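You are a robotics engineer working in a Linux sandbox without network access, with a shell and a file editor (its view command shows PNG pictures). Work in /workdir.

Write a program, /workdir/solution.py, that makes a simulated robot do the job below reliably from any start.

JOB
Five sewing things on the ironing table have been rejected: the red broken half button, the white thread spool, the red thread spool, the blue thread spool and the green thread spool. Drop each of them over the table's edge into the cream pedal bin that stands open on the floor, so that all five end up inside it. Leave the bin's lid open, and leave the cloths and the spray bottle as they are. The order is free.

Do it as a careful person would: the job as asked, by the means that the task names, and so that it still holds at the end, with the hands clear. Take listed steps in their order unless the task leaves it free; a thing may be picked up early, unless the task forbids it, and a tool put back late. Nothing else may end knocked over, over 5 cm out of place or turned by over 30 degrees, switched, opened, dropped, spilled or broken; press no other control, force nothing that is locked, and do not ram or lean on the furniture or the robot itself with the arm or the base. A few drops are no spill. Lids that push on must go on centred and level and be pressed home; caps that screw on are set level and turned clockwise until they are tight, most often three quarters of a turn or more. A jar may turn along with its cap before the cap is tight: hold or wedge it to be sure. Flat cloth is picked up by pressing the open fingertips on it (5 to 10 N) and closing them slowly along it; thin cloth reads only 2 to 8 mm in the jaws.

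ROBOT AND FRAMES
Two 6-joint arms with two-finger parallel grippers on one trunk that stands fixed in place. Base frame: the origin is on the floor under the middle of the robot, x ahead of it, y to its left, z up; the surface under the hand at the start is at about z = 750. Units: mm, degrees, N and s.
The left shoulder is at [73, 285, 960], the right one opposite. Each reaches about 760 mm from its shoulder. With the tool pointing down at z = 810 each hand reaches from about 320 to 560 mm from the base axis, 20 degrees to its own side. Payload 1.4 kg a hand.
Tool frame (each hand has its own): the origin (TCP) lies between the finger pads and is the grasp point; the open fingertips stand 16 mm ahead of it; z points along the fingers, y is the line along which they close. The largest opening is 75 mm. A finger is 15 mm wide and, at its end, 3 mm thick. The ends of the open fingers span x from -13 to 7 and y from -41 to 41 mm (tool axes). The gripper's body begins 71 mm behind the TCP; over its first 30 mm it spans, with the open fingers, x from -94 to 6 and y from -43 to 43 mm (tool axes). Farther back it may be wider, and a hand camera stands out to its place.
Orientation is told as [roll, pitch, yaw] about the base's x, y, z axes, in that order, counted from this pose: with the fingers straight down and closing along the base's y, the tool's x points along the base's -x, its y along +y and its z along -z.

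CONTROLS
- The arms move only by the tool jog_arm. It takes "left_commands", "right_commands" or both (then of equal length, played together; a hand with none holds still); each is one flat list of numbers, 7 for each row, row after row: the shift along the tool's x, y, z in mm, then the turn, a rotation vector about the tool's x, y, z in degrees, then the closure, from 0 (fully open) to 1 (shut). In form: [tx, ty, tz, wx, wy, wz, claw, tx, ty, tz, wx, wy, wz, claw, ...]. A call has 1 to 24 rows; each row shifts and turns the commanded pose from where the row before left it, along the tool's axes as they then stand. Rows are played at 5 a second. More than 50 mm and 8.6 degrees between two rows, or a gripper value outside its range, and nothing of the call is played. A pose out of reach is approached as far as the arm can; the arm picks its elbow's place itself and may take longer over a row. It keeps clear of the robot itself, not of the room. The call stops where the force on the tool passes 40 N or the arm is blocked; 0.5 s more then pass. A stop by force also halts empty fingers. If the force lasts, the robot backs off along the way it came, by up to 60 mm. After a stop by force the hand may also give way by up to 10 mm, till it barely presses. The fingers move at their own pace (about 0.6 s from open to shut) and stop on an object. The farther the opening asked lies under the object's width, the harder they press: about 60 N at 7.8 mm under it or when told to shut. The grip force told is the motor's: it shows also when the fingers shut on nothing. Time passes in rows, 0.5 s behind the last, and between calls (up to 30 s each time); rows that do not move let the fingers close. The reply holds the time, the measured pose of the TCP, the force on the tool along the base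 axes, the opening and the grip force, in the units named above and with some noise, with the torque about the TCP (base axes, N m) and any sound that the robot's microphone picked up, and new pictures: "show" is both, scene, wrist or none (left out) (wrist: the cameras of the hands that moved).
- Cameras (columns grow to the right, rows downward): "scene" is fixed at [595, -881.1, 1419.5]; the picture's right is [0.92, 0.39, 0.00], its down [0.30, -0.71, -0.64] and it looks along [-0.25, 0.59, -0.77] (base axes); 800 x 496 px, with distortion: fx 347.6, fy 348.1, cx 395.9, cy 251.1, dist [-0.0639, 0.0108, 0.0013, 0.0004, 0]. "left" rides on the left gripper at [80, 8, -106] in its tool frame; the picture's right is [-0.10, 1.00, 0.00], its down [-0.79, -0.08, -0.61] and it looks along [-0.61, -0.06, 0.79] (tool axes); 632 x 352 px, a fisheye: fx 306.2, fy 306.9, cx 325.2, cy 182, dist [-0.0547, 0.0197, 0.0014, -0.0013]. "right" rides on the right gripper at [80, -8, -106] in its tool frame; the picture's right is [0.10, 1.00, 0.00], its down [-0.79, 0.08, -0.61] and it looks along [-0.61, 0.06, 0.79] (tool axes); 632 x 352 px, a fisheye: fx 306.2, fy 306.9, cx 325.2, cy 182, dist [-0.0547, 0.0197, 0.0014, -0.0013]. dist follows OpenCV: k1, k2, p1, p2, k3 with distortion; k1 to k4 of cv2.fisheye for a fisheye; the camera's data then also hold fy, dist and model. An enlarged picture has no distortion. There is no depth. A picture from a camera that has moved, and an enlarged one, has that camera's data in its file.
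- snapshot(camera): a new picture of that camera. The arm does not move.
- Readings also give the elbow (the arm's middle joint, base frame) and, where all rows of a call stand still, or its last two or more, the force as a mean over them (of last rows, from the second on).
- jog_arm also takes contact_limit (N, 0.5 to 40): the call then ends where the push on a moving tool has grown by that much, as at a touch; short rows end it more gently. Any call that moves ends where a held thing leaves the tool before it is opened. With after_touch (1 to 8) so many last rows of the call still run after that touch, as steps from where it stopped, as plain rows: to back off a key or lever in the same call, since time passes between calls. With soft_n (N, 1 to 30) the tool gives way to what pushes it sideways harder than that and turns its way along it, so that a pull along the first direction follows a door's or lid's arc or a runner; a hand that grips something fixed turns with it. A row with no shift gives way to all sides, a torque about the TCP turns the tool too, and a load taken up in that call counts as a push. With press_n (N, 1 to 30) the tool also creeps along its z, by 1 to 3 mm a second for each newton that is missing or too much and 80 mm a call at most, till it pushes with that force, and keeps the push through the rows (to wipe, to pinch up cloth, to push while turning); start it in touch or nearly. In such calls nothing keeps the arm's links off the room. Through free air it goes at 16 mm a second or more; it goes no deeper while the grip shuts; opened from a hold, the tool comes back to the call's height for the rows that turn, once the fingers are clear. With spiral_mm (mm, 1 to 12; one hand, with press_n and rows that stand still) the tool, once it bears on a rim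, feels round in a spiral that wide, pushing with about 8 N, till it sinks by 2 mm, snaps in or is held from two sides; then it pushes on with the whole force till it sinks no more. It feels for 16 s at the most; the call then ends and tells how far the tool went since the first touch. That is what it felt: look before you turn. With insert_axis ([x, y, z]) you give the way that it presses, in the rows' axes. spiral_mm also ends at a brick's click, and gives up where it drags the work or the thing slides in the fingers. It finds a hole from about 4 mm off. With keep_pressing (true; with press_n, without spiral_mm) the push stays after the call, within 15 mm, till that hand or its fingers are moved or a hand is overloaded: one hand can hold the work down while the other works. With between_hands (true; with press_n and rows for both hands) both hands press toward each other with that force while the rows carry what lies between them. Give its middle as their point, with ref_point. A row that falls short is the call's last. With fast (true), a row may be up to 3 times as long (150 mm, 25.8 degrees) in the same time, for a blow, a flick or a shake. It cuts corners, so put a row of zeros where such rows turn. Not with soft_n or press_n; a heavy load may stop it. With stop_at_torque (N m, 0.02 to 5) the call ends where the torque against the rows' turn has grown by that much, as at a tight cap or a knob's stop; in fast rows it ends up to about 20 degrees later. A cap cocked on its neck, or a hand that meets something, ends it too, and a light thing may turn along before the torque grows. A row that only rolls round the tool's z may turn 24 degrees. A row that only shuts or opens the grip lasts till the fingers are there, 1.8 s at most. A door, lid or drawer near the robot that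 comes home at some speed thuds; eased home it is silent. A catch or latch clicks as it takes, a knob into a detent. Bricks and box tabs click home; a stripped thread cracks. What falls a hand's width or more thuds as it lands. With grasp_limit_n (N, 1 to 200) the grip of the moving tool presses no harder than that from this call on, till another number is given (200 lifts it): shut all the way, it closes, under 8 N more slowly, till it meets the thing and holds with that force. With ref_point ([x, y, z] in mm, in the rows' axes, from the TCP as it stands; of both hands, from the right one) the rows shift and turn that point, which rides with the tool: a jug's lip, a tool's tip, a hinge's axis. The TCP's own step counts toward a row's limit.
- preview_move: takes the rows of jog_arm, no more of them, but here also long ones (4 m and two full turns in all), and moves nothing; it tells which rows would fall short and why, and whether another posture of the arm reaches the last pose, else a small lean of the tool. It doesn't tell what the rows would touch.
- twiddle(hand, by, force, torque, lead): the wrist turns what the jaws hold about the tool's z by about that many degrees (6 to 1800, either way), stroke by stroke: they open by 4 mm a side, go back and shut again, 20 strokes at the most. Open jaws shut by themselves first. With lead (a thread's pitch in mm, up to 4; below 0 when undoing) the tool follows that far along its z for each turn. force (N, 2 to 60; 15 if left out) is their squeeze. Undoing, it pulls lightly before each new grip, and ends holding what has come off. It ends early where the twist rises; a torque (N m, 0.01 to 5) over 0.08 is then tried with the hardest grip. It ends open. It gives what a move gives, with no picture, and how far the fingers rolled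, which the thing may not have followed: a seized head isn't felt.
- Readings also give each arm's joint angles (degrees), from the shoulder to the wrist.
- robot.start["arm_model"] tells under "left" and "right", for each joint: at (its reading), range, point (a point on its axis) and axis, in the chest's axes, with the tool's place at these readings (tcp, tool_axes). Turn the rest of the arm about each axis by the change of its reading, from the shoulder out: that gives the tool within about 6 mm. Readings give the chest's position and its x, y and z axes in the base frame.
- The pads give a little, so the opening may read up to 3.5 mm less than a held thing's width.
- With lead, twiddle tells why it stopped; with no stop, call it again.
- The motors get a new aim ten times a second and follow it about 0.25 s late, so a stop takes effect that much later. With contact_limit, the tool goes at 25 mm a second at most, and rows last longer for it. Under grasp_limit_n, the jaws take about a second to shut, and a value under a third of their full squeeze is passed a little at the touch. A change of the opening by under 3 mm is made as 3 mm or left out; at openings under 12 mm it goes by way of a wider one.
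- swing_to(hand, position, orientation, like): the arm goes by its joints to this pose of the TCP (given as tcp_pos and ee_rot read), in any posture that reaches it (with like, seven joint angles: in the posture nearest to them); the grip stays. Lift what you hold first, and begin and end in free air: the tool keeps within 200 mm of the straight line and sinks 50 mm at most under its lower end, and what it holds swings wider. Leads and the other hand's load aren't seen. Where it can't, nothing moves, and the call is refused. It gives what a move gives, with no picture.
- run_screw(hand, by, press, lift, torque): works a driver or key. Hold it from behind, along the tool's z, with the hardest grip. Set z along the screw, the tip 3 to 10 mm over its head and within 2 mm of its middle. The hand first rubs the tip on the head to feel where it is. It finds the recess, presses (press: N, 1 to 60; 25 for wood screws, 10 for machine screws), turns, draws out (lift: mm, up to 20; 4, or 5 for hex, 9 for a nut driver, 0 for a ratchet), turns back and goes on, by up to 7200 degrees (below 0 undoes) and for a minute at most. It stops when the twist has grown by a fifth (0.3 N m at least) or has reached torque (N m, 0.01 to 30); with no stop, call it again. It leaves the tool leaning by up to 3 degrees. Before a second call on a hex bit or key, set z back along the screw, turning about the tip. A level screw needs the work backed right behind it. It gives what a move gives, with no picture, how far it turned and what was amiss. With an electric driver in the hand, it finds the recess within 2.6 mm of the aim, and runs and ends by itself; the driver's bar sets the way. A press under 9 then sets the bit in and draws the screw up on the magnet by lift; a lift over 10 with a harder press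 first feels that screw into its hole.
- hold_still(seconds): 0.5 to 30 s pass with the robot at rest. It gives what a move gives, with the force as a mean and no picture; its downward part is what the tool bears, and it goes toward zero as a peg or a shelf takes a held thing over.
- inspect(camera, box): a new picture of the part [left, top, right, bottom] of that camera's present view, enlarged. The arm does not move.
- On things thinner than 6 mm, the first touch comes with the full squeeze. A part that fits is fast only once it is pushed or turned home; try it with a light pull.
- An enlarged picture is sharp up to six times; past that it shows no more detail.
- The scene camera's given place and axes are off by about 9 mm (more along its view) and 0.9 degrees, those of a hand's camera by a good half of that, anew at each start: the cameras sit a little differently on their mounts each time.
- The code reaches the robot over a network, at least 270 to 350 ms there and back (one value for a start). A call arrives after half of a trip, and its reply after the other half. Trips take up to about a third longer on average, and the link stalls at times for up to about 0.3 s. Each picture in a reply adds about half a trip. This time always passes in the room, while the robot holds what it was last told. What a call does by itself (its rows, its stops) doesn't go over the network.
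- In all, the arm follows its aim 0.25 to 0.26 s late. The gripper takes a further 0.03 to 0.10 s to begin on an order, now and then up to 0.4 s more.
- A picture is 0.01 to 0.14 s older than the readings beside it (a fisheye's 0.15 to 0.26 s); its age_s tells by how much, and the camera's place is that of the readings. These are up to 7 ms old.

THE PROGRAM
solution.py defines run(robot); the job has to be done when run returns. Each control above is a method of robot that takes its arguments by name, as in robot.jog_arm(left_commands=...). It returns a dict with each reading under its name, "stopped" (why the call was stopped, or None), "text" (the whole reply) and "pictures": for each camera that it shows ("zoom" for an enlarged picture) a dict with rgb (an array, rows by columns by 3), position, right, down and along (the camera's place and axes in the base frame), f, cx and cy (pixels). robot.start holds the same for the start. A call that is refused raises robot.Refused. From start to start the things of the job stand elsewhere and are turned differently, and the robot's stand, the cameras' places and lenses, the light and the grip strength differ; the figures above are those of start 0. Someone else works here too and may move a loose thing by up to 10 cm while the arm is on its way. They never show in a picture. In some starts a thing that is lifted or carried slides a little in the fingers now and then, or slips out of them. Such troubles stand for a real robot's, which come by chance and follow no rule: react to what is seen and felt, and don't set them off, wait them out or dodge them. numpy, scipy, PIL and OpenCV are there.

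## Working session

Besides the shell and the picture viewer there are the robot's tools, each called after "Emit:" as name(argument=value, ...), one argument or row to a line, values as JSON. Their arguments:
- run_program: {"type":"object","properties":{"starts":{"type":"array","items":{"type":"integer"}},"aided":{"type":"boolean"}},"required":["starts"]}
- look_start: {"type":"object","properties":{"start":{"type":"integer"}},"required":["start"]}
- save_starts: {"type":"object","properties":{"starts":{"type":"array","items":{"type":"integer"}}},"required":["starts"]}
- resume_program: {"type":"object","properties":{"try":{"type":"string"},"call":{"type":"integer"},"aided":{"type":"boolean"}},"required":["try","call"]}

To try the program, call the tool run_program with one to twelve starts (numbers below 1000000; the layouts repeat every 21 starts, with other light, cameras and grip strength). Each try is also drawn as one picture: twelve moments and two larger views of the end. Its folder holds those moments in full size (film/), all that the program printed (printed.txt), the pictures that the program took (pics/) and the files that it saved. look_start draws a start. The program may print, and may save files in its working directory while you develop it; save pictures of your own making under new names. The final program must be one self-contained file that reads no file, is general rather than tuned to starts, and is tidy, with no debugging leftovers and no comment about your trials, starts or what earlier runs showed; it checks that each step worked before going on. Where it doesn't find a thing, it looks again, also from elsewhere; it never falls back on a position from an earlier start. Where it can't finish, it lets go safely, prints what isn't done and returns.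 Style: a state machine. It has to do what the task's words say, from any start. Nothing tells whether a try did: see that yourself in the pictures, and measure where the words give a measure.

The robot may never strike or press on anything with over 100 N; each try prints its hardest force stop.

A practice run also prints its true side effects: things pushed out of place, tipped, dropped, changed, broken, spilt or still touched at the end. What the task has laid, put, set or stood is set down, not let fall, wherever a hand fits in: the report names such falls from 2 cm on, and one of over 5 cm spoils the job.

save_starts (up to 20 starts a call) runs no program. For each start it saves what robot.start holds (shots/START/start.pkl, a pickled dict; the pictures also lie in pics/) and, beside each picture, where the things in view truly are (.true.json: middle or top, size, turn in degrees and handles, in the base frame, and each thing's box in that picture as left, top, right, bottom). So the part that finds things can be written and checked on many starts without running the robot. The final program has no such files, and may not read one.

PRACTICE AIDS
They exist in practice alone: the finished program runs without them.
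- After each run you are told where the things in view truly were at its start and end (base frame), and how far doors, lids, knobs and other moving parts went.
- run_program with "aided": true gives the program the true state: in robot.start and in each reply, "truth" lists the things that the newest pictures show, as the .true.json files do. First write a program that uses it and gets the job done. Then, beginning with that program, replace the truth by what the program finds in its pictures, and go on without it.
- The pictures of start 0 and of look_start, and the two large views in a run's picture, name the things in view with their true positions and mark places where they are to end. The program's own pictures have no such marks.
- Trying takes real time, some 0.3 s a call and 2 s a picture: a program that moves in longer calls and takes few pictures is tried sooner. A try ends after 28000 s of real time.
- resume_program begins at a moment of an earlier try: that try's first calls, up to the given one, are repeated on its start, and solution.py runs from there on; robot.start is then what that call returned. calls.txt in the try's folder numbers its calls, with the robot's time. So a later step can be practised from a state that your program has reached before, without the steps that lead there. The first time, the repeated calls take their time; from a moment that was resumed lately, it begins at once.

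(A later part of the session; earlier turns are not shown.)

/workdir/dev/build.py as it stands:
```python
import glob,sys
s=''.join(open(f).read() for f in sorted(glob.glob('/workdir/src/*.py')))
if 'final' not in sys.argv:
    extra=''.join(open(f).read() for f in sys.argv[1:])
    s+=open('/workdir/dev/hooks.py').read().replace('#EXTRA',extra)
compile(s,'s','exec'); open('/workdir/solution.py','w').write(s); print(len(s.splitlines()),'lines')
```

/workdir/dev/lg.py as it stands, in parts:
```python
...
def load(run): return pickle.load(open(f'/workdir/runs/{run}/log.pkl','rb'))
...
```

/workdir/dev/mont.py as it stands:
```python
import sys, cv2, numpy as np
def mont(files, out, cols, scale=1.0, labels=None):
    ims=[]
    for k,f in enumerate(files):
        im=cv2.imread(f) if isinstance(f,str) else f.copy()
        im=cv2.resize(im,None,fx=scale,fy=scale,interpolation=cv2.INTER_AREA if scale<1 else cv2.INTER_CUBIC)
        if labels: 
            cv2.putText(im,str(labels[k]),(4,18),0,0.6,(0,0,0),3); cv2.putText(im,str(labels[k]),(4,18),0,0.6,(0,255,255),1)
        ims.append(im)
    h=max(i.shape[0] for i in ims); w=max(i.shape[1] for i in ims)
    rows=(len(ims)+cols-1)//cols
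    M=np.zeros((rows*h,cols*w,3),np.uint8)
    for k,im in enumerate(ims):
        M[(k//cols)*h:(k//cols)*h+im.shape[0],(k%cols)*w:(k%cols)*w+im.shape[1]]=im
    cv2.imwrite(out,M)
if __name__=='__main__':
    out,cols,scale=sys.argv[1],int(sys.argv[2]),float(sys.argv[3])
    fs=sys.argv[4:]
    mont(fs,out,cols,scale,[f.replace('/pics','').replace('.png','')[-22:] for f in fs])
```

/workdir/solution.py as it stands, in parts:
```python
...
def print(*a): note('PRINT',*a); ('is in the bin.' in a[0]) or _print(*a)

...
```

```bash
cd /workdir/dev; python build.py; python z19.py; ls ../runs | tail -20; ls ../shots | wc -l; nproc
```

```text
1366 lines
(276, -393) 88 [-17,11,83] o46 b18 p29 r6 | [-16,27,62] o46 b14 p58 r23 | [-17,9,93] o46 b20 p23 r4 | [-27,9,38] o46 b13 p20 r18 0.4s
(281.7, -400) 78 [-20,30,83] o46 b8 p23 r6 | [-20,30,83] o46 b8 p23 r6 | [-22,29,56] o46 b4 p64 r24 | [-19,10,96] o46 b12 p18 r2 0.3s
(281.6, -399.6) 73 [-20,30,86] o46 b3 p16 r5 | [-20,30,86] o46 b3 p16 r5 | [-20,30,86] o46 b3 p16 r4 | [-20,30,86] o46 b3 p16 r5 0.3s
(283.5, -403) 85 [-19,11,84] o46 b15 p33 r6 | [-18,28,60] o46 b11 p66 r25 | [-18,9,93] o46 b18 p26 r4 | [-28,7,37] o46 b11 p19 r18 0.4s
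(310, -395) 69 [-28,26,79] o46 b6 p34 r6 | [-28,26,79] o46 b6 p34 r6 | [-28,25,70] o46 b3 p50 r13 | [-20,30,95] o46 b3 p18 r3 0.3s
(303, -386) 72 [-26,27,81] o46 b8 p30 r6 | [-27,27,81] o46 b8 p30 r6 | [-26,27,64] o46 b3 p60 r19 | [-18,31,97] o46 b5 p14 r4 0.3s
(290, -420) 63 [-43,9,179] o46 b3 p13 r0 | [-43,9,179] o46 b3 p14 r0 | [-43,9,179] o46 b3 p13 r0 | [-43,9,179] o46 b3 p14 r0 0.3s
(320, -380) 68 [-32,24,76] o46 b9 p39 r8 | [-29,25,61] o46 b3 p72 r23 | [0,-53,-64] o46 b17 p17 r11 | [-30,24,82] o46 b11 p33 r5 0.4s
(260, -380) 108 [-10,10,80] o56 b33 p23 r11 | [-13,21,57] o56 b27 p44 r22 | [-11,5,91] o56 b29 p15 r7 | [-21,11,39] o56 b26 p21 r19 0.3s
(300, -350) 104 [-12,5,56] o56 b29 p64 r26 | [-11,34,89] o56 b29 p46 r22 | [0,-39,-61] o56 b25 p20 r12 | [-11,24,36] o56 b24 p91 r13 0.2s
016_start63
016_start64
016_start82
017_start65
017_start70
017_start77
018_start105
018_start106
018_start107
018_start108
018_start109
018_start110
018_start111
018_start112
018_start113
018_start114
018_start115
018_start116
019_start114
019_start135
39
2
```

Emit:
run_program(
  starts=[135,156,177,198],
)

```text
start 135: the program ran to its end; ended at 549 s after 245 calls; force stops 0; side effects: broken button was dropped, not set down; picture: runs/020_start135/film.png
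truly, at the start (base frame, mm): thread spool middle [276.0, -393.0, 771.0], turned 129.0 degrees; pedal bin middle [260.0, -590.0, 172.0], turned 148.0 degrees; thread spool middle [421.0, -203.0, 771.0], turned -161.0 degrees; thread spool middle [299.0, -192.0, 771.0], turned 52.0 degrees; thread spool middle [232.0, -136.0, 771.0], turned 82.0 degrees; broken half button middle [265.0, -162.0, 752.0], turned 49.0 degrees; water spray bottle trigger middle [375.0, -467.0, 930.0], turned to -0.0 degrees (shut 0.0, open 20.0); water spray bottle middle [354.0, -445.0, 862.0], turned 135.0 degrees; yellow duster middle [435.0, -363.0, 753.0], its own corners [[438.0, -263.0, 753.0], [339.0, -357.0, 754.0], [430.0, -460.0, 753.0], [529.0, -365.0, 755.0]], 100% lying open; blue tray cloth middle [525.0, -473.0, 752.0], its own corners [[544.0, -359.0, 751.0], [535.0, -368.0, 752.0], [543.0, -368.0, 753.0], [548.0, -372.0, 753.0]], 26% lying open
truly, at the end (base frame, mm): thread spool middle [217.0, -523.0, 38.0], turned 42.0 degrees; pedal bin middle [260.0, -590.0, 172.0], turned 148.0 degrees; thread spool middle [304.0, -626.0, 38.0], turned 36.0 degrees; thread spool middle [324.0, -667.0, 45.0], turned 108.0 degrees; thread spool middle [350.0, -593.0, 38.0], turned -138.0 degrees; broken half button middle [258.0, -517.0, 26.0], turned 65.0 degrees; water spray bottle trigger middle [375.0, -467.0, 930.0], turned to -0.0 degrees (shut 0.0, open 20.0); water spray bottle middle [354.0, -445.0, 862.0], turned 135.0 degrees; yellow duster middle [435.0, -363.0, 753.0], its own corners [[438.0, -263.0, 753.0], [339.0, -357.0, 754.0], [430.0, -460.0, 753.0], [529.0, -365.0, 755.0]], 100% lying open; blue tray cloth middle [525.0, -473.0, 752.0], its own corners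 [[544.0, -359.0, 751.0], [535.0, -368.0, 752.0], [543.0, -368.0, 753.0], [548.0, -372.0, 753.0]], 26% lying open
truly, parts that move: water spray bottle trigger turns from 0 (shut) to 20 (open) degrees: -0 at the start, -0 to -0 on the way, -0 at the end; pedal bin lid turns from 0 (shut) to 94 (open) degrees: 94 at the start, 94 to 94 on the way, 94 at the end; pedal turns from 0 (shut) to 6 (open) degrees: -0 at the start, -0 to -0 on the way, -0 at the end
carry: a move ended early: stopped in row 13 (right hand): the held thing left the tool; the commanded pose is now the measured one
Not done. These are not known to be in the bin: red half button
t 548.8 calls 246

start 156: the program ran to its end; ended at 408 s after 165 calls; force stops 0; side effects: none; picture: runs/020_start156/film.png
truly, at the start (base frame, mm): thread spool middle [276.0, -393.0, 771.0], turned 129.0 degrees; pedal bin middle [260.0, -590.0, 172.0], turned 148.0 degrees; thread spool middle [421.0, -203.0, 771.0], turned -161.0 degrees; thread spool middle [299.0, -192.0, 771.0], turned 52.0 degrees; thread spool middle [232.0, -136.0, 771.0], turned 82.0 degrees; broken half button middle [265.0, -162.0, 752.0], turned 49.0 degrees; water spray bottle trigger middle [375.0, -467.0, 930.0], turned to -0.0 degrees (shut 0.0, open 20.0); water spray bottle middle [354.0, -445.0, 862.0], turned 135.0 degrees; yellow duster middle [435.0, -363.0, 753.0], its own corners [[438.0, -263.0, 753.0], [339.0, -357.0, 754.0], [430.0, -460.0, 753.0], [529.0, -365.0, 755.0]], 100% lying open; blue tray cloth middle [525.0, -473.0, 752.0], its own corners [[544.0, -359.0, 751.0], [535.0, -368.0, 752.0], [543.0, -368.0, 753.0], [548.0, -372.0, 753.0]], 26% lying open
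truly, at the end (base frame, mm): thread spool middle [299.0, -615.0, 45.0], turned -175.0 degrees; pedal bin middle [260.0, -590.0, 172.0], turned 148.0 degrees; thread spool middle [265.0, -666.0, 38.0], turned 31.0 degrees; thread spool middle [340.0, -635.0, 49.0], turned 130.0 degrees; thread spool middle [170.0, -604.0, 45.0], turned 121.0 degrees; broken half button middle [286.0, -603.0, 28.0], turned 46.0 degrees; water spray bottle trigger middle [375.0, -467.0, 930.0], turned to -0.0 degrees (shut 0.0, open 20.0); water spray bottle middle [354.0, -445.0, 862.0], turned 135.0 degrees; yellow duster middle [435.0, -363.0, 753.0], its own corners [[438.0, -263.0, 753.0], [339.0, -357.0, 754.0], [430.0, -460.0, 753.0], [529.0, -365.0, 755.0]], 100% lying open; blue tray cloth middle [525.0, -473.0, 752.0], its own corners [[544.0, -359.0, 751.0], [535.0, -368.0, 752.0], [543.0, -368.0, 753.0], [548.0, -372.0, 753.0]], 26% lying open
truly, parts that move: water spray bottle trigger turns from 0 (shut) to 20 (open) degrees: -0 at the start, -0 to -0 on the way, -0 at the end; pedal bin lid turns from 0 (shut) to 94 (open) degrees: 94 at the start, 94 to 94 on the way, 94 at the end; pedal turns from 0 (shut) to 6 (open) degrees: -0 at the start, -0 to -0 on the way, -0 at the end
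All five things are in the bin.
t 408.0 calls 166

start 177: the program ran to its end; ended at 418 s after 162 calls; force stops 0; side effects: none; picture: runs/020_start177/film.png
truly, at the start (base frame, mm): thread spool middle [276.0, -393.0, 771.0], turned 129.0 degrees; pedal bin middle [260.0, -590.0, 172.0], turned 148.0 degrees; thread spool middle [421.0, -203.0, 771.0], turned -161.0 degrees; thread spool middle [299.0, -192.0, 771.0], turned 52.0 degrees; thread spool middle [232.0, -136.0, 771.0], turned 82.0 degrees; broken half button middle [265.0, -162.0, 752.0], turned 49.0 degrees; water spray bottle middle [354.0, -445.0, 862.0], turned 135.0 degrees; water spray bottle trigger middle [375.0, -467.0, 930.0], turned to -0.0 degrees (shut 0.0, open 20.0); yellow duster middle [435.0, -363.0, 753.0], its own corners [[438.0, -263.0, 753.0], [339.0, -357.0, 754.0], [430.0, -460.0, 753.0], [529.0, -365.0, 755.0]], 100% lying open; blue tray cloth middle [525.0, -473.0, 752.0], its own corners [[544.0, -359.0, 751.0], [535.0, -368.0, 752.0], [543.0, -368.0, 753.0], [548.0, -372.0, 753.0]], 26% lying open; handkerchief middle [637.0, -248.0, 751.0], its own corners [[640.0, -68.0, 751.0], [466.0, -229.0, 752.0], [628.0, -410.0, 752.0], [803.0, -249.0, 751.0]], 100% lying open
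truly, at the end (base frame, mm): thread spool middle [297.0, -605.0, 45.0], turned -27.0 degrees; pedal bin middle [260.0, -590.0, 172.0], turned 148.0 degrees; thread spool middle [301.0, -664.0, 38.0], turned -130.0 degrees; thread spool middle [278.0, -681.0, 38.0], turned -111.0 degrees; thread spool middle [336.0, -642.0, 38.0], turned 56.0 degrees; broken half button middle [164.0, -570.0, 26.0], turned 62.0 degrees; water spray bottle trigger middle [375.0, -467.0, 930.0], turned to -0.0 degrees (shut 0.0, open 20.0); water spray bottle middle [354.0, -445.0, 862.0], turned 135.0 degrees; yellow duster middle [435.0, -363.0, 753.0], its own corners [[438.0, -263.0, 753.0], [339.0, -357.0, 754.0], [430.0, -460.0, 753.0], [529.0, -365.0, 755.0]], 100% lying open; blue tray cloth middle [525.0, -473.0, 752.0], its own corners [[544.0, -359.0, 751.0], [535.0, -368.0, 752.0], [543.0, -368.0, 753.0], [548.0, -372.0, 753.0]], 26% lying open
truly, parts that move: water spray bottle trigger turns from 0 (shut) to 20 (open) degrees: -0 at the start, -0 to -0 on the way, -0 at the end; pedal bin lid turns from 0 (shut) to 94 (open) degrees: 94 at the start, 94 to 94 on the way, 94 at the end; pedal turns from 0 (shut) to 6 (open) degrees: -0 at the start, -0 to -0 on the way, -0 at the end
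All five things are in the bin.
t 417.4 calls 163

start 198: the program ran to its end; ended at 407 s after 163 calls; force stops 0; side effects: none; picture: runs/020_start198/film.png
truly, at the start (base frame, mm): thread spool middle [276.0, -393.0, 771.0], turned 129.0 degrees; pedal bin middle [260.0, -590.0, 172.0], turned 148.0 degrees; thread spool middle [421.0, -203.0, 771.0], turned -161.0 degrees; thread spool middle [299.0, -192.0, 771.0], turned 52.0 degrees; thread spool middle [232.0, -136.0, 771.0], turned 81.0 degrees; broken half button middle [265.0, -162.0, 752.0], turned 49.0 degrees; water spray bottle trigger middle [375.0, -467.0, 930.0], turned to -0.0 degrees (shut 0.0, open 20.0); water spray bottle middle [354.0, -445.0, 862.0], turned 135.0 degrees; yellow duster middle [434.0, -363.0, 753.0], its own corners [[438.0, -263.0, 753.0], [339.0, -358.0, 754.0], [430.0, -460.0, 753.0], [529.0, -365.0, 755.0]], 100% lying open; blue tray cloth middle [525.0, -474.0, 752.0], its own corners [[544.0, -359.0, 751.0], [535.0, -368.0, 752.0], [542.0, -368.0, 753.0], [548.0, -372.0, 753.0]], 26% lying open; handkerchief middle [637.0, -248.0, 751.0], its own corners [[640.0, -68.0, 751.0], [466.0, -229.0, 752.0], [628.0, -411.0, 752.0], [803.0, -249.0, 751.0]], 100% lying open
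truly, at the end (base frame, mm): thread spool middle [352.0, -601.0, 38.0], turned -158.0 degrees; pedal bin middle [260.0, -590.0, 172.0], turned 148.0 degrees; thread spool middle [299.0, -644.0, 38.0], turned -132.0 degrees; thread spool middle [334.0, -658.0, 45.0], turned 110.0 degrees; thread spool middle [318.0, -592.0, 38.0], turned -138.0 degrees; broken half button middle [289.0, -600.0, 26.0], turned 44.0 degrees; water spray bottle trigger middle [375.0, -467.0, 930.0], turned to -0.0 degrees (shut 0.0, open 20.0); water spray bottle middle [354.0, -445.0, 862.0], turned 135.0 degrees; yellow duster middle [434.0, -363.0, 753.0], its own corners [[438.0, -263.0, 753.0], [339.0, -358.0, 754.0], [430.0, -460.0, 753.0], [529.0, -365.0, 755.0]], 100% lying open; blue tray cloth middle [525.0, -474.0, 752.0], its own corners [[544.0, -359.0, 751.0], [535.0, -368.0, 752.0], [542.0, -368.0, 753.0], [548.0, -372.0, 753.0]], 26% lying open
truly, parts that move: water spray bottle trigger turns from 0 (shut) to 20 (open) degrees: -0 at the start, -0 to -0 on the way, -0 at the end; pedal bin lid turns from 0 (shut) to 94 (open) degrees: 94 at the start, 94 to 94 on the way, 94 at the end; pedal turns from 0 (shut) to 6 (open) degrees: -0 at the start, -0 to -0 on the way, -0 at the end
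All five things are in the bin.
t 406.4 calls 164
```

```bash
cd /workdir; grep -n "STATE\|PRINT" runs/020_start135/log.txt | tail -30; n=$(grep -n "STATE straddle_button" runs/020_start135/log.txt | head -1 | cut -d: -f1); sed -n "$((n-12)),$((n+50))p" runs/020_start135/log.txt | cut -c1-260
```

```text
118:STATE carry
124:STATE lower
135:STATE release
138:PRINT The white thread spool is in the bin.
140:STATE search
145:STATE approach
156:STATE straddle_spool
160:STATE grip
166:STATE carry
172:STATE lower
183:STATE release
186:PRINT The red thread spool is in the bin.
188:STATE search
193:STATE approach
204:STATE straddle_spool
208:STATE grip
214:STATE carry
219:STATE lower
230:STATE release
233:PRINT The green thread spool is in the bin.
235:STATE search
255:STATE approach
270:STATE straddle_button
281:STATE grip
287:STATE carry
291:PRINT carry: a move ended early: stopped in row 13 (right hand): the held thing left the tool; the commanded pose is now the measured one
292:STATE recover
296:STATE search
491:STATE finish
493:PRINT Not done. These are not known to be in the bin: red half button
   #124 snapshot
  > find_spools []
  > button_guesses [[ 268.5 -144.   753. ] [ 256.5  -69.   753. ] [ 342.  -217.5  753. ] [ 316.5 -237.   753. ]]
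   #125 inspect
  > fit button_outline [ 268.5 -144.   753. ] -> b[ 271.7 -147.8  755.6] t142 s0.74
  > plan_grasp [ -0.1   3.9 -38.1] o36
   #126 t=328.7 [ 276.2 -151.   831.5    0.3    3.3  -37.6] F [-0.4, -0.1, 1.9] w 35.5  
   #127 snapshot
  > find_spools []
  > button_guesses [[ 265.5 -148.5  753. ]]
   #128 inspect
  > fit button_outline [ 265.5 -148.5  753. ] -> b[ 268.7 -151.3  754.5] t142 s0.75
STATE straddle_button
   #129 t=335.0 [ 266.5 -153.1  811.3   -0.1    3.5  -37.8] F [-1.4, -1.0, 0.3] w 35.5  
   #130 t=337.6 [ 269.7 -151.5  777.3    0.1    3.4  -37.9] F [-0.1, -1.4, 1.9] w 35.5  
   #131 snapshot
   #132 inspect
  > fit button_outline [ 268.7 -151.3  754.5] -> b[ 265.6 -153.1  753.4] t142 s0.72
   #133 t=341.7 [ 262.1 -154.1  793.5    0.     3.5  -37.9] F [-1.4, -2.1, 1.6] w 35.5  
   #134 t=344.4 [ 265.6 -152.4  767.7    0.4    3.5  -37.9] F [-2.5, -2.3, 9.9] w 35.3  
   #135 snapshot
   #136 inspect
  > fit button_outline [ 265.6 -153.1  753.4] -> b[ 265.6 -152.8  752.9] t142 s0.71
STATE grip
   #137 t=347.8 [ 269.6 -148.8  767.4    1.6    3.8  -38. ] F [-0.7, -2.3, 9.2] w 21.3  
   #138 t=349.1 [ 269.6 -148.9  767.4    1.6    3.8  -38. ] F [-1.4, -2.1, 10.0] w 21.3  
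   #139 t=350.6 [ 269.7 -148.8  767.4    1.6    3.8  -37.9] F [-2.5, -1.4, 10.1] w 21.1  
   #140 t=351.9 [ 269.8 -148.8  767.4    1.6    3.8  -37.9] F [-1.7, -1.0, 9.4] w 21.1  
   #141 t=354.4 [ 264.2 -155.   823.2   -0.6    4.6  -38.1] F [-0.9, 0.4, -1.4] w 21.1  
STATE carry
   #142 t=362.0 [ 230.6 -441.2  852.7   18.   -13.1 -111.6] F [-1.9, 1.9, -0.8] w 21.1  
   #143 t=365.9 [ 262.2 -582.8  844.6    5.1    7.   -46.5] F [1.0, -1.1, -0.2] w 0.2 stopped in row 13 (right hand): the held thing left the tool; the commanded pose is now the measured one {'heard': 'thud', 'stopped in row 13 (right hand)': 'the held thing l
   #144 t=367.8 [ 262.1 -582.8  844.5    5.1    7.1  -46.5] F [-0.6, -0.3, 0.5] w 0.2  
PRINT carry: a move ended early: stopped in row 13 (right hand): the held thing left the tool; the commanded pose is now the measured one
STATE recover
   #145 t=368.8 [ 262.1 -582.8  844.5    5.1    7.1  -46.5] F [-1.1, 0.4, 0.6] w 0.2  
   #146 t=370.1 [ 262.1 -582.8  844.5    5.1    7.1  -46.5] F [0.1, -0.8, 0.2] w 0.2  
   #147 t=371.4 [ 262.  -582.9  844.5    5.1    7.   -46.5] F [-1.4, -0.4, 0.5] w 36.3  
STATE search
   #148 t=377.7 [ 246.5 -394.1 1014.4    0.1   -0.2  -26.7] F [-5.0, 2.0, -4.6] w 75.0  
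   #149 snapshot
  > find_bottle [ 351. -447.  908.] 0.51
  > find_spools []
  > button_guesses [[ 373.5 -408.   753. ] [ 654.   -63.   753. ] [ 502.5  166.5  753. ] [ 676.5  -88.5  753. ]]
   #150 inspect
  > fit button_outline [ 373.5 -408.   753. ] -> b[ 371.7 -408.4  761.4] t320 s0.18
   #151 inspect
  > fit button_outline [654. -63. 753.] -> b[666.1 -66.3 747.9] t239 s0.36
   #152 inspect
  > fit button_outline [502.5 166.5 753. ] -> b[495.  169.6 756.9] t12 s0.12
   #153 inspect
  > fit button_outline [676.5 -88.5 753. ] -> b[685.9 -79.  743.9] t140 s0.33
   #154 t=387.7 [ 260.8 -244.2 1013.4    0.     0.    14.6] F [0.3, -0.3, 0.0] w 75.0  
   #155 snapshot
  > find_spools []
  > button_guesses [[ 378.  -387.   753. ] [ 436.5 -540.   753. ] [ 675.   -36.   753. ] [ 450.  -448.5  753. ]]
   #156 inspect
  > fit button_outline [ 378. -387.  753.] -> b[ 374.  -382.4  761.8] t325 s0.21
   #157 inspect
  > fit button_outline [ 436.5 -540.   753. ] -> b[ 445.3 -544.   750.2] t7 s0.16
   #158 inspect
  > fit button_outline [675. -36. 753.] -> b[668.9 -46.8 759.8] t241 s0.36
   #159 inspect
```

View /workdir/runs/020_start135/film.png

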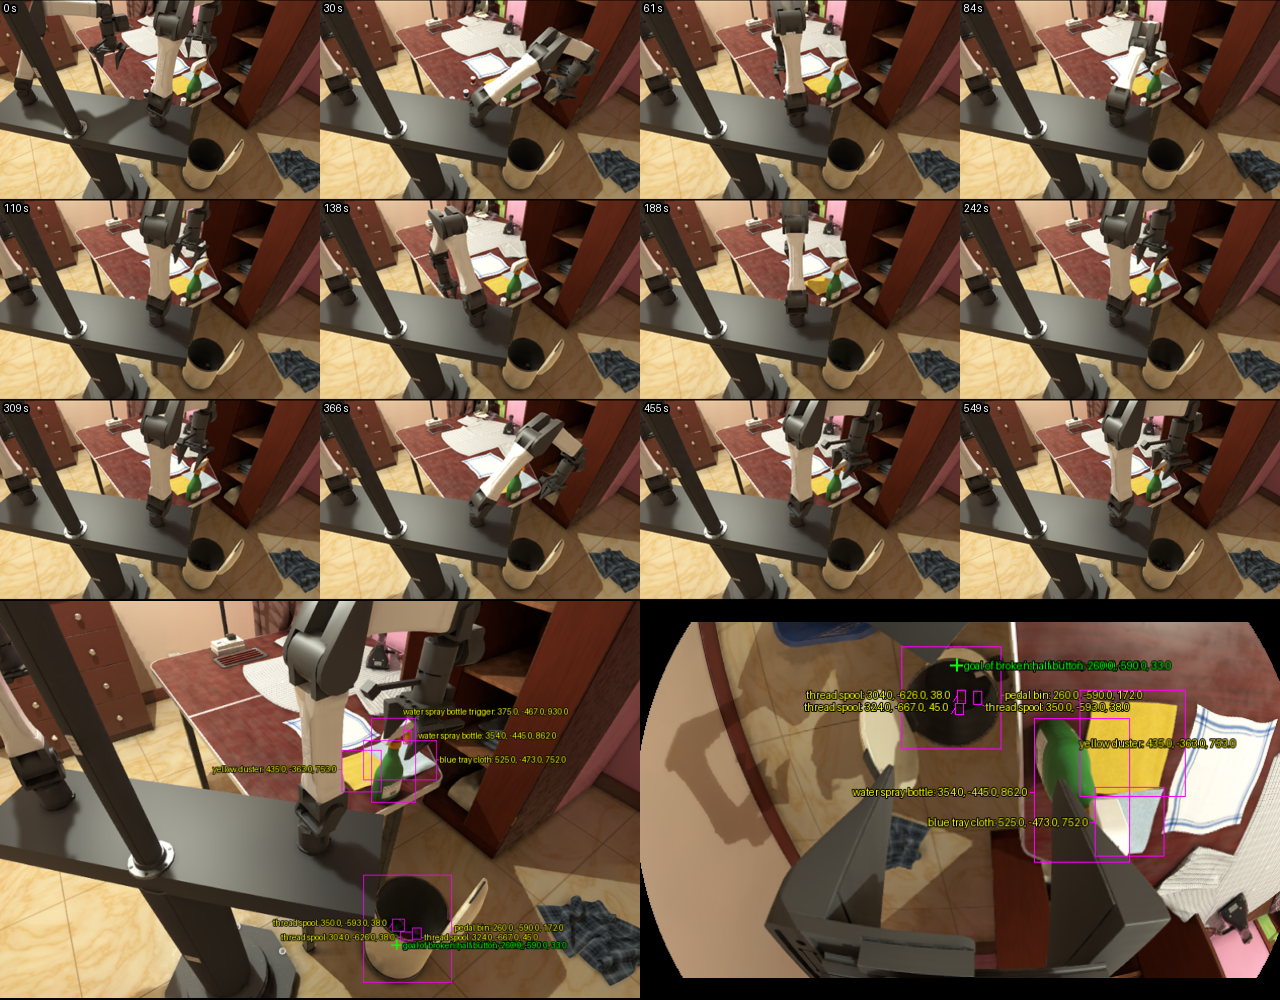

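```bash
cd /workdir; sed -n 132,150p runs/020_start135/calls.txt | cut -c1-200; cat dev/explib.py | head -40; cat dev/ex_slip.py; for s in 156 177 198; do n=$(grep -n "STATE straddle_button" runs/020_start$s/log.txt | head -1 | cut -d: -f1); sed -n "$((n+5)),$((n+24))p" runs/020_start$s/log.txt | cut -c1-130; echo; done
```

```text
132 338.4 s inspect
133 341.7 s jog_arm
134 344.4 s jog_arm
135 344.7 s snapshot
136 345.2 s inspect
137 347.8 s jog_arm
138 349.1 s hold_still
139 350.6 s jog_arm
140 351.9 s hold_still
141 354.4 s jog_arm
142 362.0 s jog_arm
143 365.9 s jog_arm
144 367.8 s hold_still
145 368.8 s jog_arm
146 370.1 s hold_still
147 371.4 s jog_arm
148 377.7 s jog_arm
149 378.0 s snapshot
150 381.7 s inspect
import numpy as np, cv2, pickle, time
from scipy.spatial.transform import Rotation as Rot
np.set_printoptions(precision=1,suppress=True,linewidth=170)
R0=np.diag([-1.,1.,-1.])
def rpy2R(rpy): return Rot.from_euler('xyz',rpy,degrees=True).as_matrix()@R0
def R2rpy(R): return Rot.from_matrix(R@R0).as_euler('xyz',degrees=True)
def pose(yaw=0,tilt=0,roll=0): return Rot.from_euler('xyz',[roll,-tilt,yaw],degrees=True).as_matrix()@R0
class X:
    def __init__(s,robot):
        s.r=robot; s.last=robot.start; s.log=[]; s.claw={'left':0.,'right':0.}
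        s.keep('start',robot.start)
        s.cmd={h:(s.p(h),s.R(h)) for h in('left','right')}
    def keep(s,tag,r):
        s.log.append((tag,r))
        if 'right_tcp_pos' in r: s.last=r
        return r
    def p(s,h='right'): return np.array(s.last[h+'_tcp_pos'])
    def R(s,h='right'): return rpy2R(s.last[h+'_ee_rot'])
    def say(s,tag,h='right'):
        r=s.last; print(tag,'t',r['time'],r[h+'_tcp_pos'],r[h+'_ee_rot'],'F',r[h+'_force'],'w',r[h+'_grip_width'],r[h+'_grip_force'],'q',r[h+'_joint angles'],r['stopped'])
    def rows(s,p0,Ra,p1,Rb,claw,step=40,ang=8):
        rv=Rot.from_matrix(Ra.T@Rb).as_rotvec(degrees=True)
        n=int(max(1,np.ceil(np.linalg.norm(p1-p0)/step),np.ceil(np.linalg.norm(rv)/ang)))
        out=[]; R=Ra
        for i in range(n):
            out.append(list(R.T@(p1-p0)/n)+list(rv/n)+[claw]); R=R@Rot.from_rotvec(rv/n,degrees=True).as_matrix()
        return out
    def jog(s,rows,h='right',tag='jog',**k):
        for i in range(0,len(rows),24):
            r=s.keep(tag,s.r.jog_arm(**{h+'_commands':[float(v) for row in rows[i:i+24] for v in row]},**k))
        s.say(tag,h); return r
    def go(s,p,R,h='right',tag='go',step=40,**k):
        print('  aim',np.array(p,float),R2rpy(R))
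        rows=s.rows(*s.cmd[h],np.array(p,float),R,s.claw[h],step); s.cmd[h]=(np.array(p,float),R)
        return s.jog(rows,h,tag,**k)
    def grip(s,c,h='right',**k):
        s.claw[h]=c; return s.jog([[0]*6+[c]],h,'grip',**k)
    def snap(s,c,tag='snap'): return s.keep(tag,s.r.snapshot(camera=c))
    def zoom(s,c,box,tag='zoom'): return s.keep(tag,s.r.inspect(camera=c,box=[int(b) for b in box]))
    def save(s): pickle.dump(s.log,open('log.pkl','wb'))
_check=Job.check_hold
def check_hold(self):
    seen=self.__dict__.setdefault('slipped',[])
    key=(self.robot.tag,self.target.shape is BUTTON)
    if key not in seen and key in(('grip',False),('lower',False),('grip',True)):
        seen.append(key); self.hand.set_opening(45); self.hand.set_opening(0); self.hand.wait(1); _print('let slip',key,self.hand.pose[:3])
    return _check(self)
Job.check_hold=check_hold
  > fit button_outline [ 269.1 -151.8  754.1] -> b[ 266.3 -153.5  753.8] t143 s0.74
   #145 t=364.7 [ 264.5 -154.   794.4    0.2    3.4  -37.6] F [-3.0, -1.9, 0.8] w 35.6  
   #146 t=367.4 [ 266.2 -152.5  767.7    0.5    3.4  -37.6] F [-0.8, -0.8, 9.9] w 35.4  
   #147 snapshot
   #148 inspect
  > fit button_outline [ 266.3 -153.5  753.8] -> b[ 266.4 -153.6  752.6] t143 s0.75
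STATE grip
   #149 t=371.1 [ 269.7 -148.9  767.5    1.7    3.5  -37.6] F [0.2, -1.5, 9.7] w 21.6  
   #150 t=372.5 [ 269.8 -148.9  767.5    1.7    3.5  -37.6] F [-0.3, -1.4, 9.1] w 21.4  
   #151 t=374.1 [ 270.  -148.9  767.6    1.7    3.6  -37.7] F [1.1, -0.7, 9.5] w 21.0  
   #152 t=375.5 [ 270.  -148.9  767.6    1.7    3.6  -37.7] F [0.9, -0.7, 9.1] w 21.0  
   #153 t=378.1 [ 266.  -155.2  825.3   -0.4    4.6  -37.9] F [0.1, 0.7, -1.6] w 21.0  
STATE carry
   #154 t=385.1 [ 228.9 -451.1  845.9   10.2   -4.7  -88.4] F [-2.1, 3.3, -0.8] w 21.0  
   #155 t=389.0 [ 274.9 -632.8  837.8   -0.1   14.4  -20.9] F [-5.3, 5.2, 0.0] w 21.0  
   #156 snapshot
  > fit rim_outline [ 272. -622.  345.] -> r[ 276.5 -625.8  344.5] t-0 s0.67
  > find_rim ('r[ 276.5 -625.8  344.5] t-0 s0.67', 0.85)
STATE lower
  > plan_shaft [ 278.3 -613.7  650.    -0.6   -9.8  -54.3] [0. 0. 0.]

  > fit button_outline [ 269.6 -151.5  753.7] -> b[ 266.4 -153.5  753. ] t142 s0.74
   #142 t=374.6 [ 263.7 -154.5  793.1    0.     2.6  -38.6] F [-3.8, -1.5, 1.4] w 36.0  
   #143 t=377.3 [ 266.9 -152.   767.7    0.4    2.5  -38.5] F [-1.0, -1.9, 11.3] w 35.6  
   #144 snapshot
   #145 inspect
  > fit button_outline [ 266.4 -153.5  753. ] -> b[ 266.5 -153.5  751.9] t142 s0.75
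STATE grip
   #146 t=381.1 [ 270.8 -148.1  767.3    1.7    2.7  -38.6] F [1.1, -0.9, 11.0] w 21.2  
   #147 t=382.4 [ 270.8 -148.1  767.3    1.7    2.7  -38.6] F [0.7, -1.0, 9.8] w 21.2  
   #148 t=383.5 [ 270.9 -148.   767.3    1.7    2.7  -38.7] F [1.9, -1.2, 9.4] w 20.9  
   #149 t=384.8 [ 270.9 -147.9  767.3    1.7    2.7  -38.7] F [0.5, -0.9, 10.2] w 20.9  
   #150 t=387.1 [ 266.2 -153.5  822.8   -0.7    3.6  -38.9] F [0.2, 0.9, -2.1] w 20.9  
STATE carry
   #151 t=395.0 [ 231.5 -415.1  847.4   15.    -8.7  -85.4] F [-1.2, 4.1, -0.1] w 20.9  
   #152 t=399.6 [ 277.  -633.8  838.1   -0.1   14.4  -19.4] F [-1.5, 0.1, -0.7] w 20.9  
   #153 snapshot
  > fit rim_outline [ 272. -628.  345.] -> r[ 279.7 -626.7  342.7] t1 s0.70
  > find_rim ('r[ 279.7 -626.7  342.7] t1 s0.70', 0.96)
STATE lower
  > plan_shaft [ 276.7 -615.7  650.    -0.9  -11.1  -49.5] [0. 0. 0.]

  > fit button_outline [ 269.5 -151.6  753.2] -> b[ 266.2 -153.8  753.3] t142 s0.66
   #143 t=358.9 [ 263.4 -154.4  794.    -0.2    2.8  -38.4] F [-2.3, -1.0, 1.4] w 36.4  
   #144 t=361.5 [ 265.2 -153.4  767.8    0.1    3.   -38.5] F [-2.6, -2.3, 10.7] w 36.2  
   #145 snapshot
   #146 inspect
  > fit button_outline [ 266.2 -153.8  753.3] -> b[ 266.  -153.6  752.3] t141 s0.65
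STATE grip
   #147 t=366.2 [ 269.3 -149.2  767.3    1.4    3.3  -38.5] F [-0.6, -1.4, 10.4] w 21.2  
   #148 t=367.6 [ 269.3 -149.2  767.3    1.4    3.3  -38.5] F [0.1, -1.7, 8.3] w 21.2  
   #149 t=369.1 [ 269.5 -149.1  767.3    1.5    3.3  -38.6] F [0.3, -0.5, 9.6] w 20.8  
   #150 t=370.5 [ 269.5 -149.1  767.3    1.5    3.4  -38.6] F [0.1, -0.6, 10.8] w 20.8  
   #151 t=372.8 [ 264.4 -155.6  823.3   -0.5    4.2  -38.8] F [0.6, 1.1, -3.5] w 20.8  
STATE carry
   #152 t=380.0 [ 225.2 -406.   854.5   10.2   -4.6 -109.7] F [-1.7, 3.8, -0.5] w 20.8  
   #153 t=383.9 [ 276.7 -629.2  838.5    0.    14.3  -23.1] F [-5.3, 6.0, 0.5] w 20.8  
   #154 snapshot
  > fit rim_outline [ 266. -616.  345.] -> r[ 275.  -622.9  347.3] t0 s0.63
  > find_rim ('r[ 275.  -622.9  347.3] t0 s0.63', 0.85)
STATE lower
  > plan_shaft [ 276.8 -612.5  650.    -0.9   -9.7  -51.9] [0. 0. 0.]
```

```bash
cd /workdir/dev; cp ../solution.py log_v2.py; python - <<'E'
import pickle,numpy as np
np.set_printoptions(precision=1,suppress=True,linewidth=200)
L=pickle.load(open('/workdir/runs/020_start135/log.pkl','rb'))
R=[L[i][1]['right_commands'] for i in (142,143)]
for r in R: print(np.array(r).reshape(-1,7))
for i in (141,142,143): print(L[i][2]['right_joint angles'],L[i][2]['right_grip_force'])
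print(L[143][2]['text'])
open('/workdir/solution.py','w').write(f'''
import pickle,numpy as np,cv2
R={R!r}
def run(robot):
    n=[0]
    def z():
        p=robot.inspect(camera='right',box=[285,150,365,230])['pictures']['zoom']
        cv2.imwrite(f'z{{n[0]:02d}}.png',p['rgb'][...,::-1]); n[0]+=1
    s=robot.snapshot(camera='right')['pictures']['right']; cv2.imwrite('whole.png',s['rgb'][...,::-1])
    z()
    for r in R:
        a=robot.jog_arm(right_commands=r)
        print(a['time'],a['right_tcp_pos'],a['right_grip_width'],a['right_grip_force'],a['stopped']); z()
''')
E
```

```text
[[ -2.   -2.6  -0.1  -0.7  -0.6   2.1   1. ]
 [ -4.1  -5.   -0.2  -1.4  -1.4   4.1   1. ]
 [ -6.7  -7.   -0.4  -1.9  -2.2   6.1   1. ]
 [ -7.4  -6.2  -0.3  -1.7  -2.4   6.1   1. ]
 [ -8.1  -5.4  -0.2  -1.5  -2.6   6.    1. ]
 [ -8.6  -4.5   0.1  -1.3  -2.8   5.9   1. ]
 [ -9.   -3.6   0.4  -1.1  -2.9   5.8   1. ]
 [ -9.3  -2.7   0.8  -0.9  -3.1   5.7   1. ]
 [ -9.4  -1.8   1.3  -0.7  -3.3   5.5   1. ]
 [-12.7  -0.3   0.2  -3.3  -2.8   1.5   1. ]
 [-26.3  -3.9   0.6  -1.9  -1.4   1.1   1. ]
 [-34.   -6.9   2.2   1.5  -1.    3.8   1. ]
 [-34.3  -4.6   2.9   1.5  -0.9   3.8   1. ]
 [-34.5  -2.2   3.6   1.4  -0.9   3.8   1. ]
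 [-34.5   0.2   4.1   1.4  -0.9   3.8   1. ]
 [-22.9   1.7   3.1   0.9  -0.6   2.6   1. ]
 [-11.4   1.4   1.6   0.5  -0.3   1.3   1. ]]
[[-11.3   1.7   1.7   0.5  -0.3   1.3   1. ]
 [ -8.8   4.    3.7   0.1   2.   -2.6   1. ]
 [ -9.6   5.6   5.4   0.    3.6  -5.5   1. ]
 [-10.4   4.7   4.7   0.2   3.5  -5.6   1. ]
 [-11.    3.6   4.1   0.4   3.4  -5.7   1. ]
 [-11.6   2.5   3.4   0.7   3.3  -5.8   1. ]
 [-11.9   1.4   2.7   0.9   3.1  -5.9   1. ]
 [-12.1   0.2   2.    1.1   3.   -5.9   1. ]
 [-12.2  -1.    1.4   1.3   2.9  -6.    1. ]
 [-12.1  -2.3   0.8   1.5   2.8  -6.    1. ]
 [-11.8  -3.5   0.3   1.7   2.6  -6.1   1. ]
 [-11.4  -4.8  -0.1   1.9   2.5  -6.1   1. ]
 [-10.8  -5.9  -0.4   2.1   2.4  -6.1   1. ]
 [-10.1  -7.1  -0.6   2.3   2.2  -6.2   1. ]
 [ -9.2  -8.1  -0.7   2.6   2.1  -6.2   1. ]
 [ -5.5  -6.1  -0.4   1.8   1.3  -4.1   1. ]
 [ -2.5  -3.2  -0.2   0.9   0.6  -2.    1. ]]
[24.0, 13.2, 0.0, 129.2, 40.3, 86.3, 62.0] 16.6
[-47.0, -20.5, 0.0, 153.2, 25.4, 93.5, 61.8] 16.4
[-55.2, 39.1, 0.0, 85.0, 63.6, 86.0, -8.7] 0.0
time: 365.9
left_tcp_pos: [239.7, 469.7, 988.9]
left_ee_rot: [0.1, -0.2, 39.9]
left_force: [0.0, -0.2, -0.7]
left_ft_torque: [-0.02, 0.0, 0.0]
left_grip_width: 75.0
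left_grip_force: 0.1
left_joint angles: [-42.8, 3.9, 0.0, 98.5, 77.4, 90.1, -2.9]
left_elbow: [88.0, 326.1, 1222.9]
right_tcp_pos: [262.2, -582.8, 844.6]
right_ee_rot: [5.1, 7.0, -46.5]
right_force: [1.0, -1.1, -0.2]
right_ft_torque: [0.02, -0.01, 0.0]
right_grip_width: 0.2
right_grip_force: 0.0
right_joint angles: [-55.2, 39.1, 0.0, 85.0, 63.6, 86.0, -8.7]
right_elbow: [165.9, -452.9, 1164.9]
right joints allow a turn about the tool's z of: [130.0, -110.0]
chest position: [-0.0, -0.2, 959.7]
chest axes: [[1.0, 0.0, 0.0], [0.0, 1.0, 0.0], [0.0, 0.0, 1.0]]
heard: thud
stopped in row 13 (right hand): the held thing left the tool; the commanded pose is now the measured one
```

Emit:
resume_program(
  try="020_start135",
  call=141,
)

```text
start 135: the program ran to its end; ended at 364 s after 6 calls; force stops 0; side effects: broken button was dropped, not set down; picture: runs/021_start135/film.png
truly, at the start (base frame, mm): thread spool middle [276.0, -393.0, 771.0], turned 129.0 degrees; pedal bin middle [260.0, -590.0, 172.0], turned 148.0 degrees; thread spool middle [421.0, -203.0, 771.0], turned -161.0 degrees; thread spool middle [299.0, -192.0, 771.0], turned 52.0 degrees; thread spool middle [232.0, -136.0, 771.0], turned 82.0 degrees; broken half button middle [265.0, -162.0, 752.0], turned 49.0 degrees; water spray bottle trigger middle [375.0, -467.0, 930.0], turned to -0.0 degrees (shut 0.0, open 20.0); water spray bottle middle [354.0, -445.0, 862.0], turned 135.0 degrees; yellow duster middle [435.0, -363.0, 753.0], its own corners [[438.0, -263.0, 753.0], [339.0, -357.0, 754.0], [430.0, -460.0, 753.0], [529.0, -365.0, 755.0]], 100% lying open; blue tray cloth middle [525.0, -473.0, 752.0], its own corners [[544.0, -359.0, 751.0],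 [535.0, -368.0, 752.0], [543.0, -368.0, 753.0], [548.0, -372.0, 753.0]], 26% lying open
truly, at the end (base frame, mm): thread spool middle [217.0, -523.0, 38.0], turned 42.0 degrees; pedal bin middle [260.0, -590.0, 172.0], turned 148.0 degrees; thread spool middle [304.0, -626.0, 38.0], turned 36.0 degrees; thread spool middle [324.0, -667.0, 45.0], turned 108.0 degrees; thread spool middle [350.0, -593.0, 38.0], turned -138.0 degrees; broken half button middle [260.0, -526.0, 26.0], turned 31.0 degrees; water spray bottle middle [354.0, -445.0, 862.0], turned 135.0 degrees; water spray bottle trigger middle [375.0, -467.0, 930.0], turned to -0.0 degrees (shut 0.0, open 20.0); yellow duster middle [435.0, -363.0, 753.0], its own corners [[438.0, -263.0, 753.0], [339.0, -357.0, 754.0], [430.0, -460.0, 753.0], [529.0, -365.0, 755.0]], 100% lying open; blue tray cloth middle [525.0, -473.0, 752.0], its own corners [[544.0, -359.0, 751.0], [535.0, -368.0, 752.0], [543.0, -368.0, 753.0], [548.0, -372.0, 753.0]], 26% lying open; pedal bin lid middle [182.0, -715.0, 474.0], turned to 94.0 degrees (shut 0.0, open 94.0)
truly, parts that move: water spray bottle trigger turns from 0 (shut) to 20 (open) degrees: -0 at the start, -0 to -0 on the way, -0 at the end; pedal bin lid turns from 0 (shut) to 94 (open) degrees: 94 at the start, 94 to 94 on the way, 94 at the end; pedal turns from 0 (shut) to 6 (open) degrees: -0 at the start, -0 to -0 on the way, -0 at the end
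359.6 [229.6, -440.1, 852.5] 21.1 15.9 None
363.6 [263.5, -589.2, 843.9] 4.0 0.2 stopped in row 13 (right hand): the held thing left the tool; the commanded pose is now the measured one
```

```bash
cd /workdir/runs/021_start135; ls; python - <<'E'
import cv2,sys
sys.path.insert(0,'/workdir/dev')
from mont import mont
ims=[cv2.resize(cv2.imread(f),(640,640)) for f in ('z00.png','z01.png')]
import numpy as np
w=cv2.imread('whole.png'); w=cv2.resize(w,(1280,int(352*1280/632)))
cv2.imwrite('/workdir/view/slip135.png',np.vstack([np.hstack(ims),w]))
E
```

```text
calls.txt
film
film.png
pics
printed.txt
solution.py
whole.png
z00.png
z01.png
z02.png
```

View /workdir/view/slip135.png

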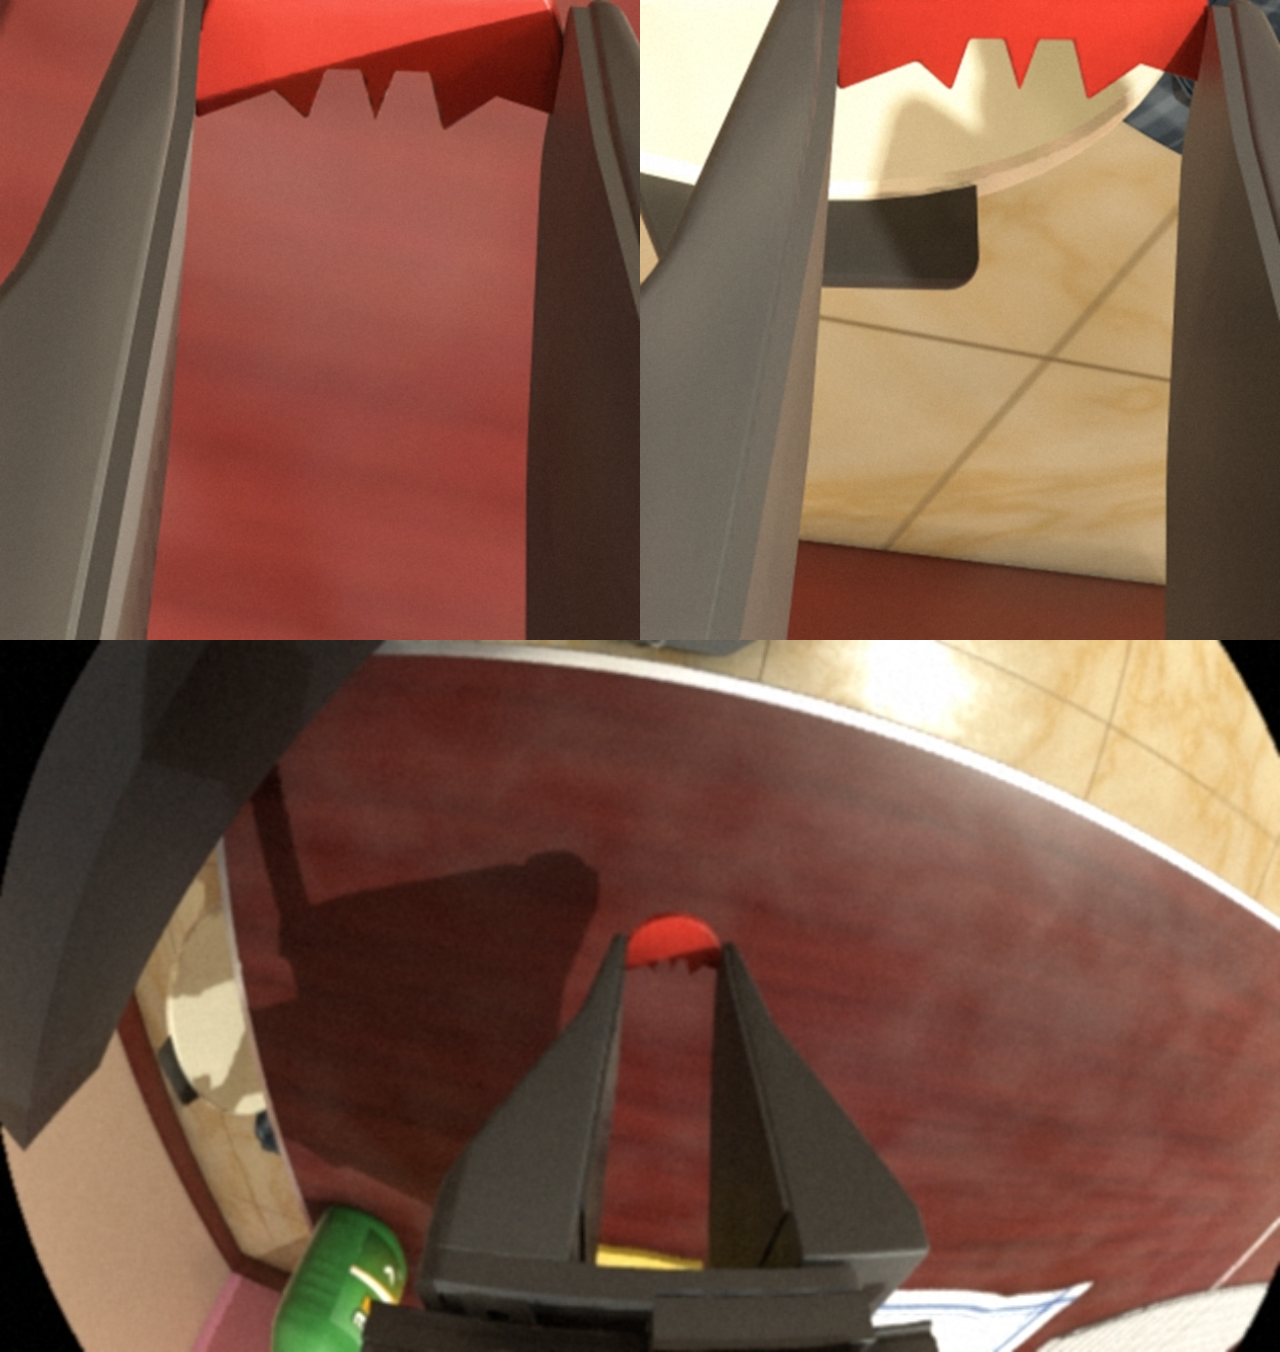

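```bash
cd /workdir/dev; ls -la ../runs/*/log.pkl | awk '$5>1e6{print $5,$9}'; cat > y1.py <<'E'
from lg import *
rows=[]
for run in sys.argv[1:]:
    L=load(run); ims=[]; t=0; inb=False; w=0
    for i,(tag,k,r) in enumerate(L):
        if 'time' in r: t=r['time']; w=r.get('right_grip_width',w)
        if tag=='straddle_button': inb=True
        if tag=='search': inb=False
        p=(r.get('pictures') or {}).get('right')
        if inb and p is not None and tag in('straddle_button','carry','lower'):
            im=cv2.resize(p['rgb'][122:182,290:370,::-1],None,fx=3.2,fy=3.2,interpolation=cv2.INTER_CUBIC)
            cv2.putText(im,f'{run[9:]} {tag[:5]} {t:.0f} w{w}',(2,12),0,0.45,(0,255,255),1); ims.append(im)
    ims=ims[-4:]
    while len(ims)<4: ims.append(np.zeros((192,256,3),np.uint8))
    rows.append(np.hstack(ims))
cv2.imwrite('/workdir/view/creep.png',np.vstack(rows))
E
python y1.py 020_start156 020_start177 020_start198
```

```text
12316621 ../runs/003_start0/log.pkl
22747234 ../runs/004_start10/log.pkl
33921756 ../runs/005_start19/log.pkl
2537319 ../runs/006_start14/log.pkl
33968369 ../runs/009_start0/log.pkl
33291798 ../runs/009_start14/log.pkl
36187328 ../runs/011_start6/log.pkl
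38822864 ../runs/014_start43/log.pkl
40151979 ../runs/014_start45/log.pkl
38800035 ../runs/014_start46/log.pkl
38134597 ../runs/014_start50/log.pkl
40829985 ../runs/015_start42/log.pkl
39472326 ../runs/015_start44/log.pkl
40163456 ../runs/015_start47/log.pkl
40154874 ../runs/015_start53/log.pkl
39479616 ../runs/015_start56/log.pkl
46674702 ../runs/019_start114/log.pkl
73732878 ../runs/019_start135/log.pkl
128381670 ../runs/020_start135/log.pkl
43365938 ../runs/020_start156/log.pkl
42562837 ../runs/020_start177/log.pkl
45620055 ../runs/020_start198/log.pkl
```

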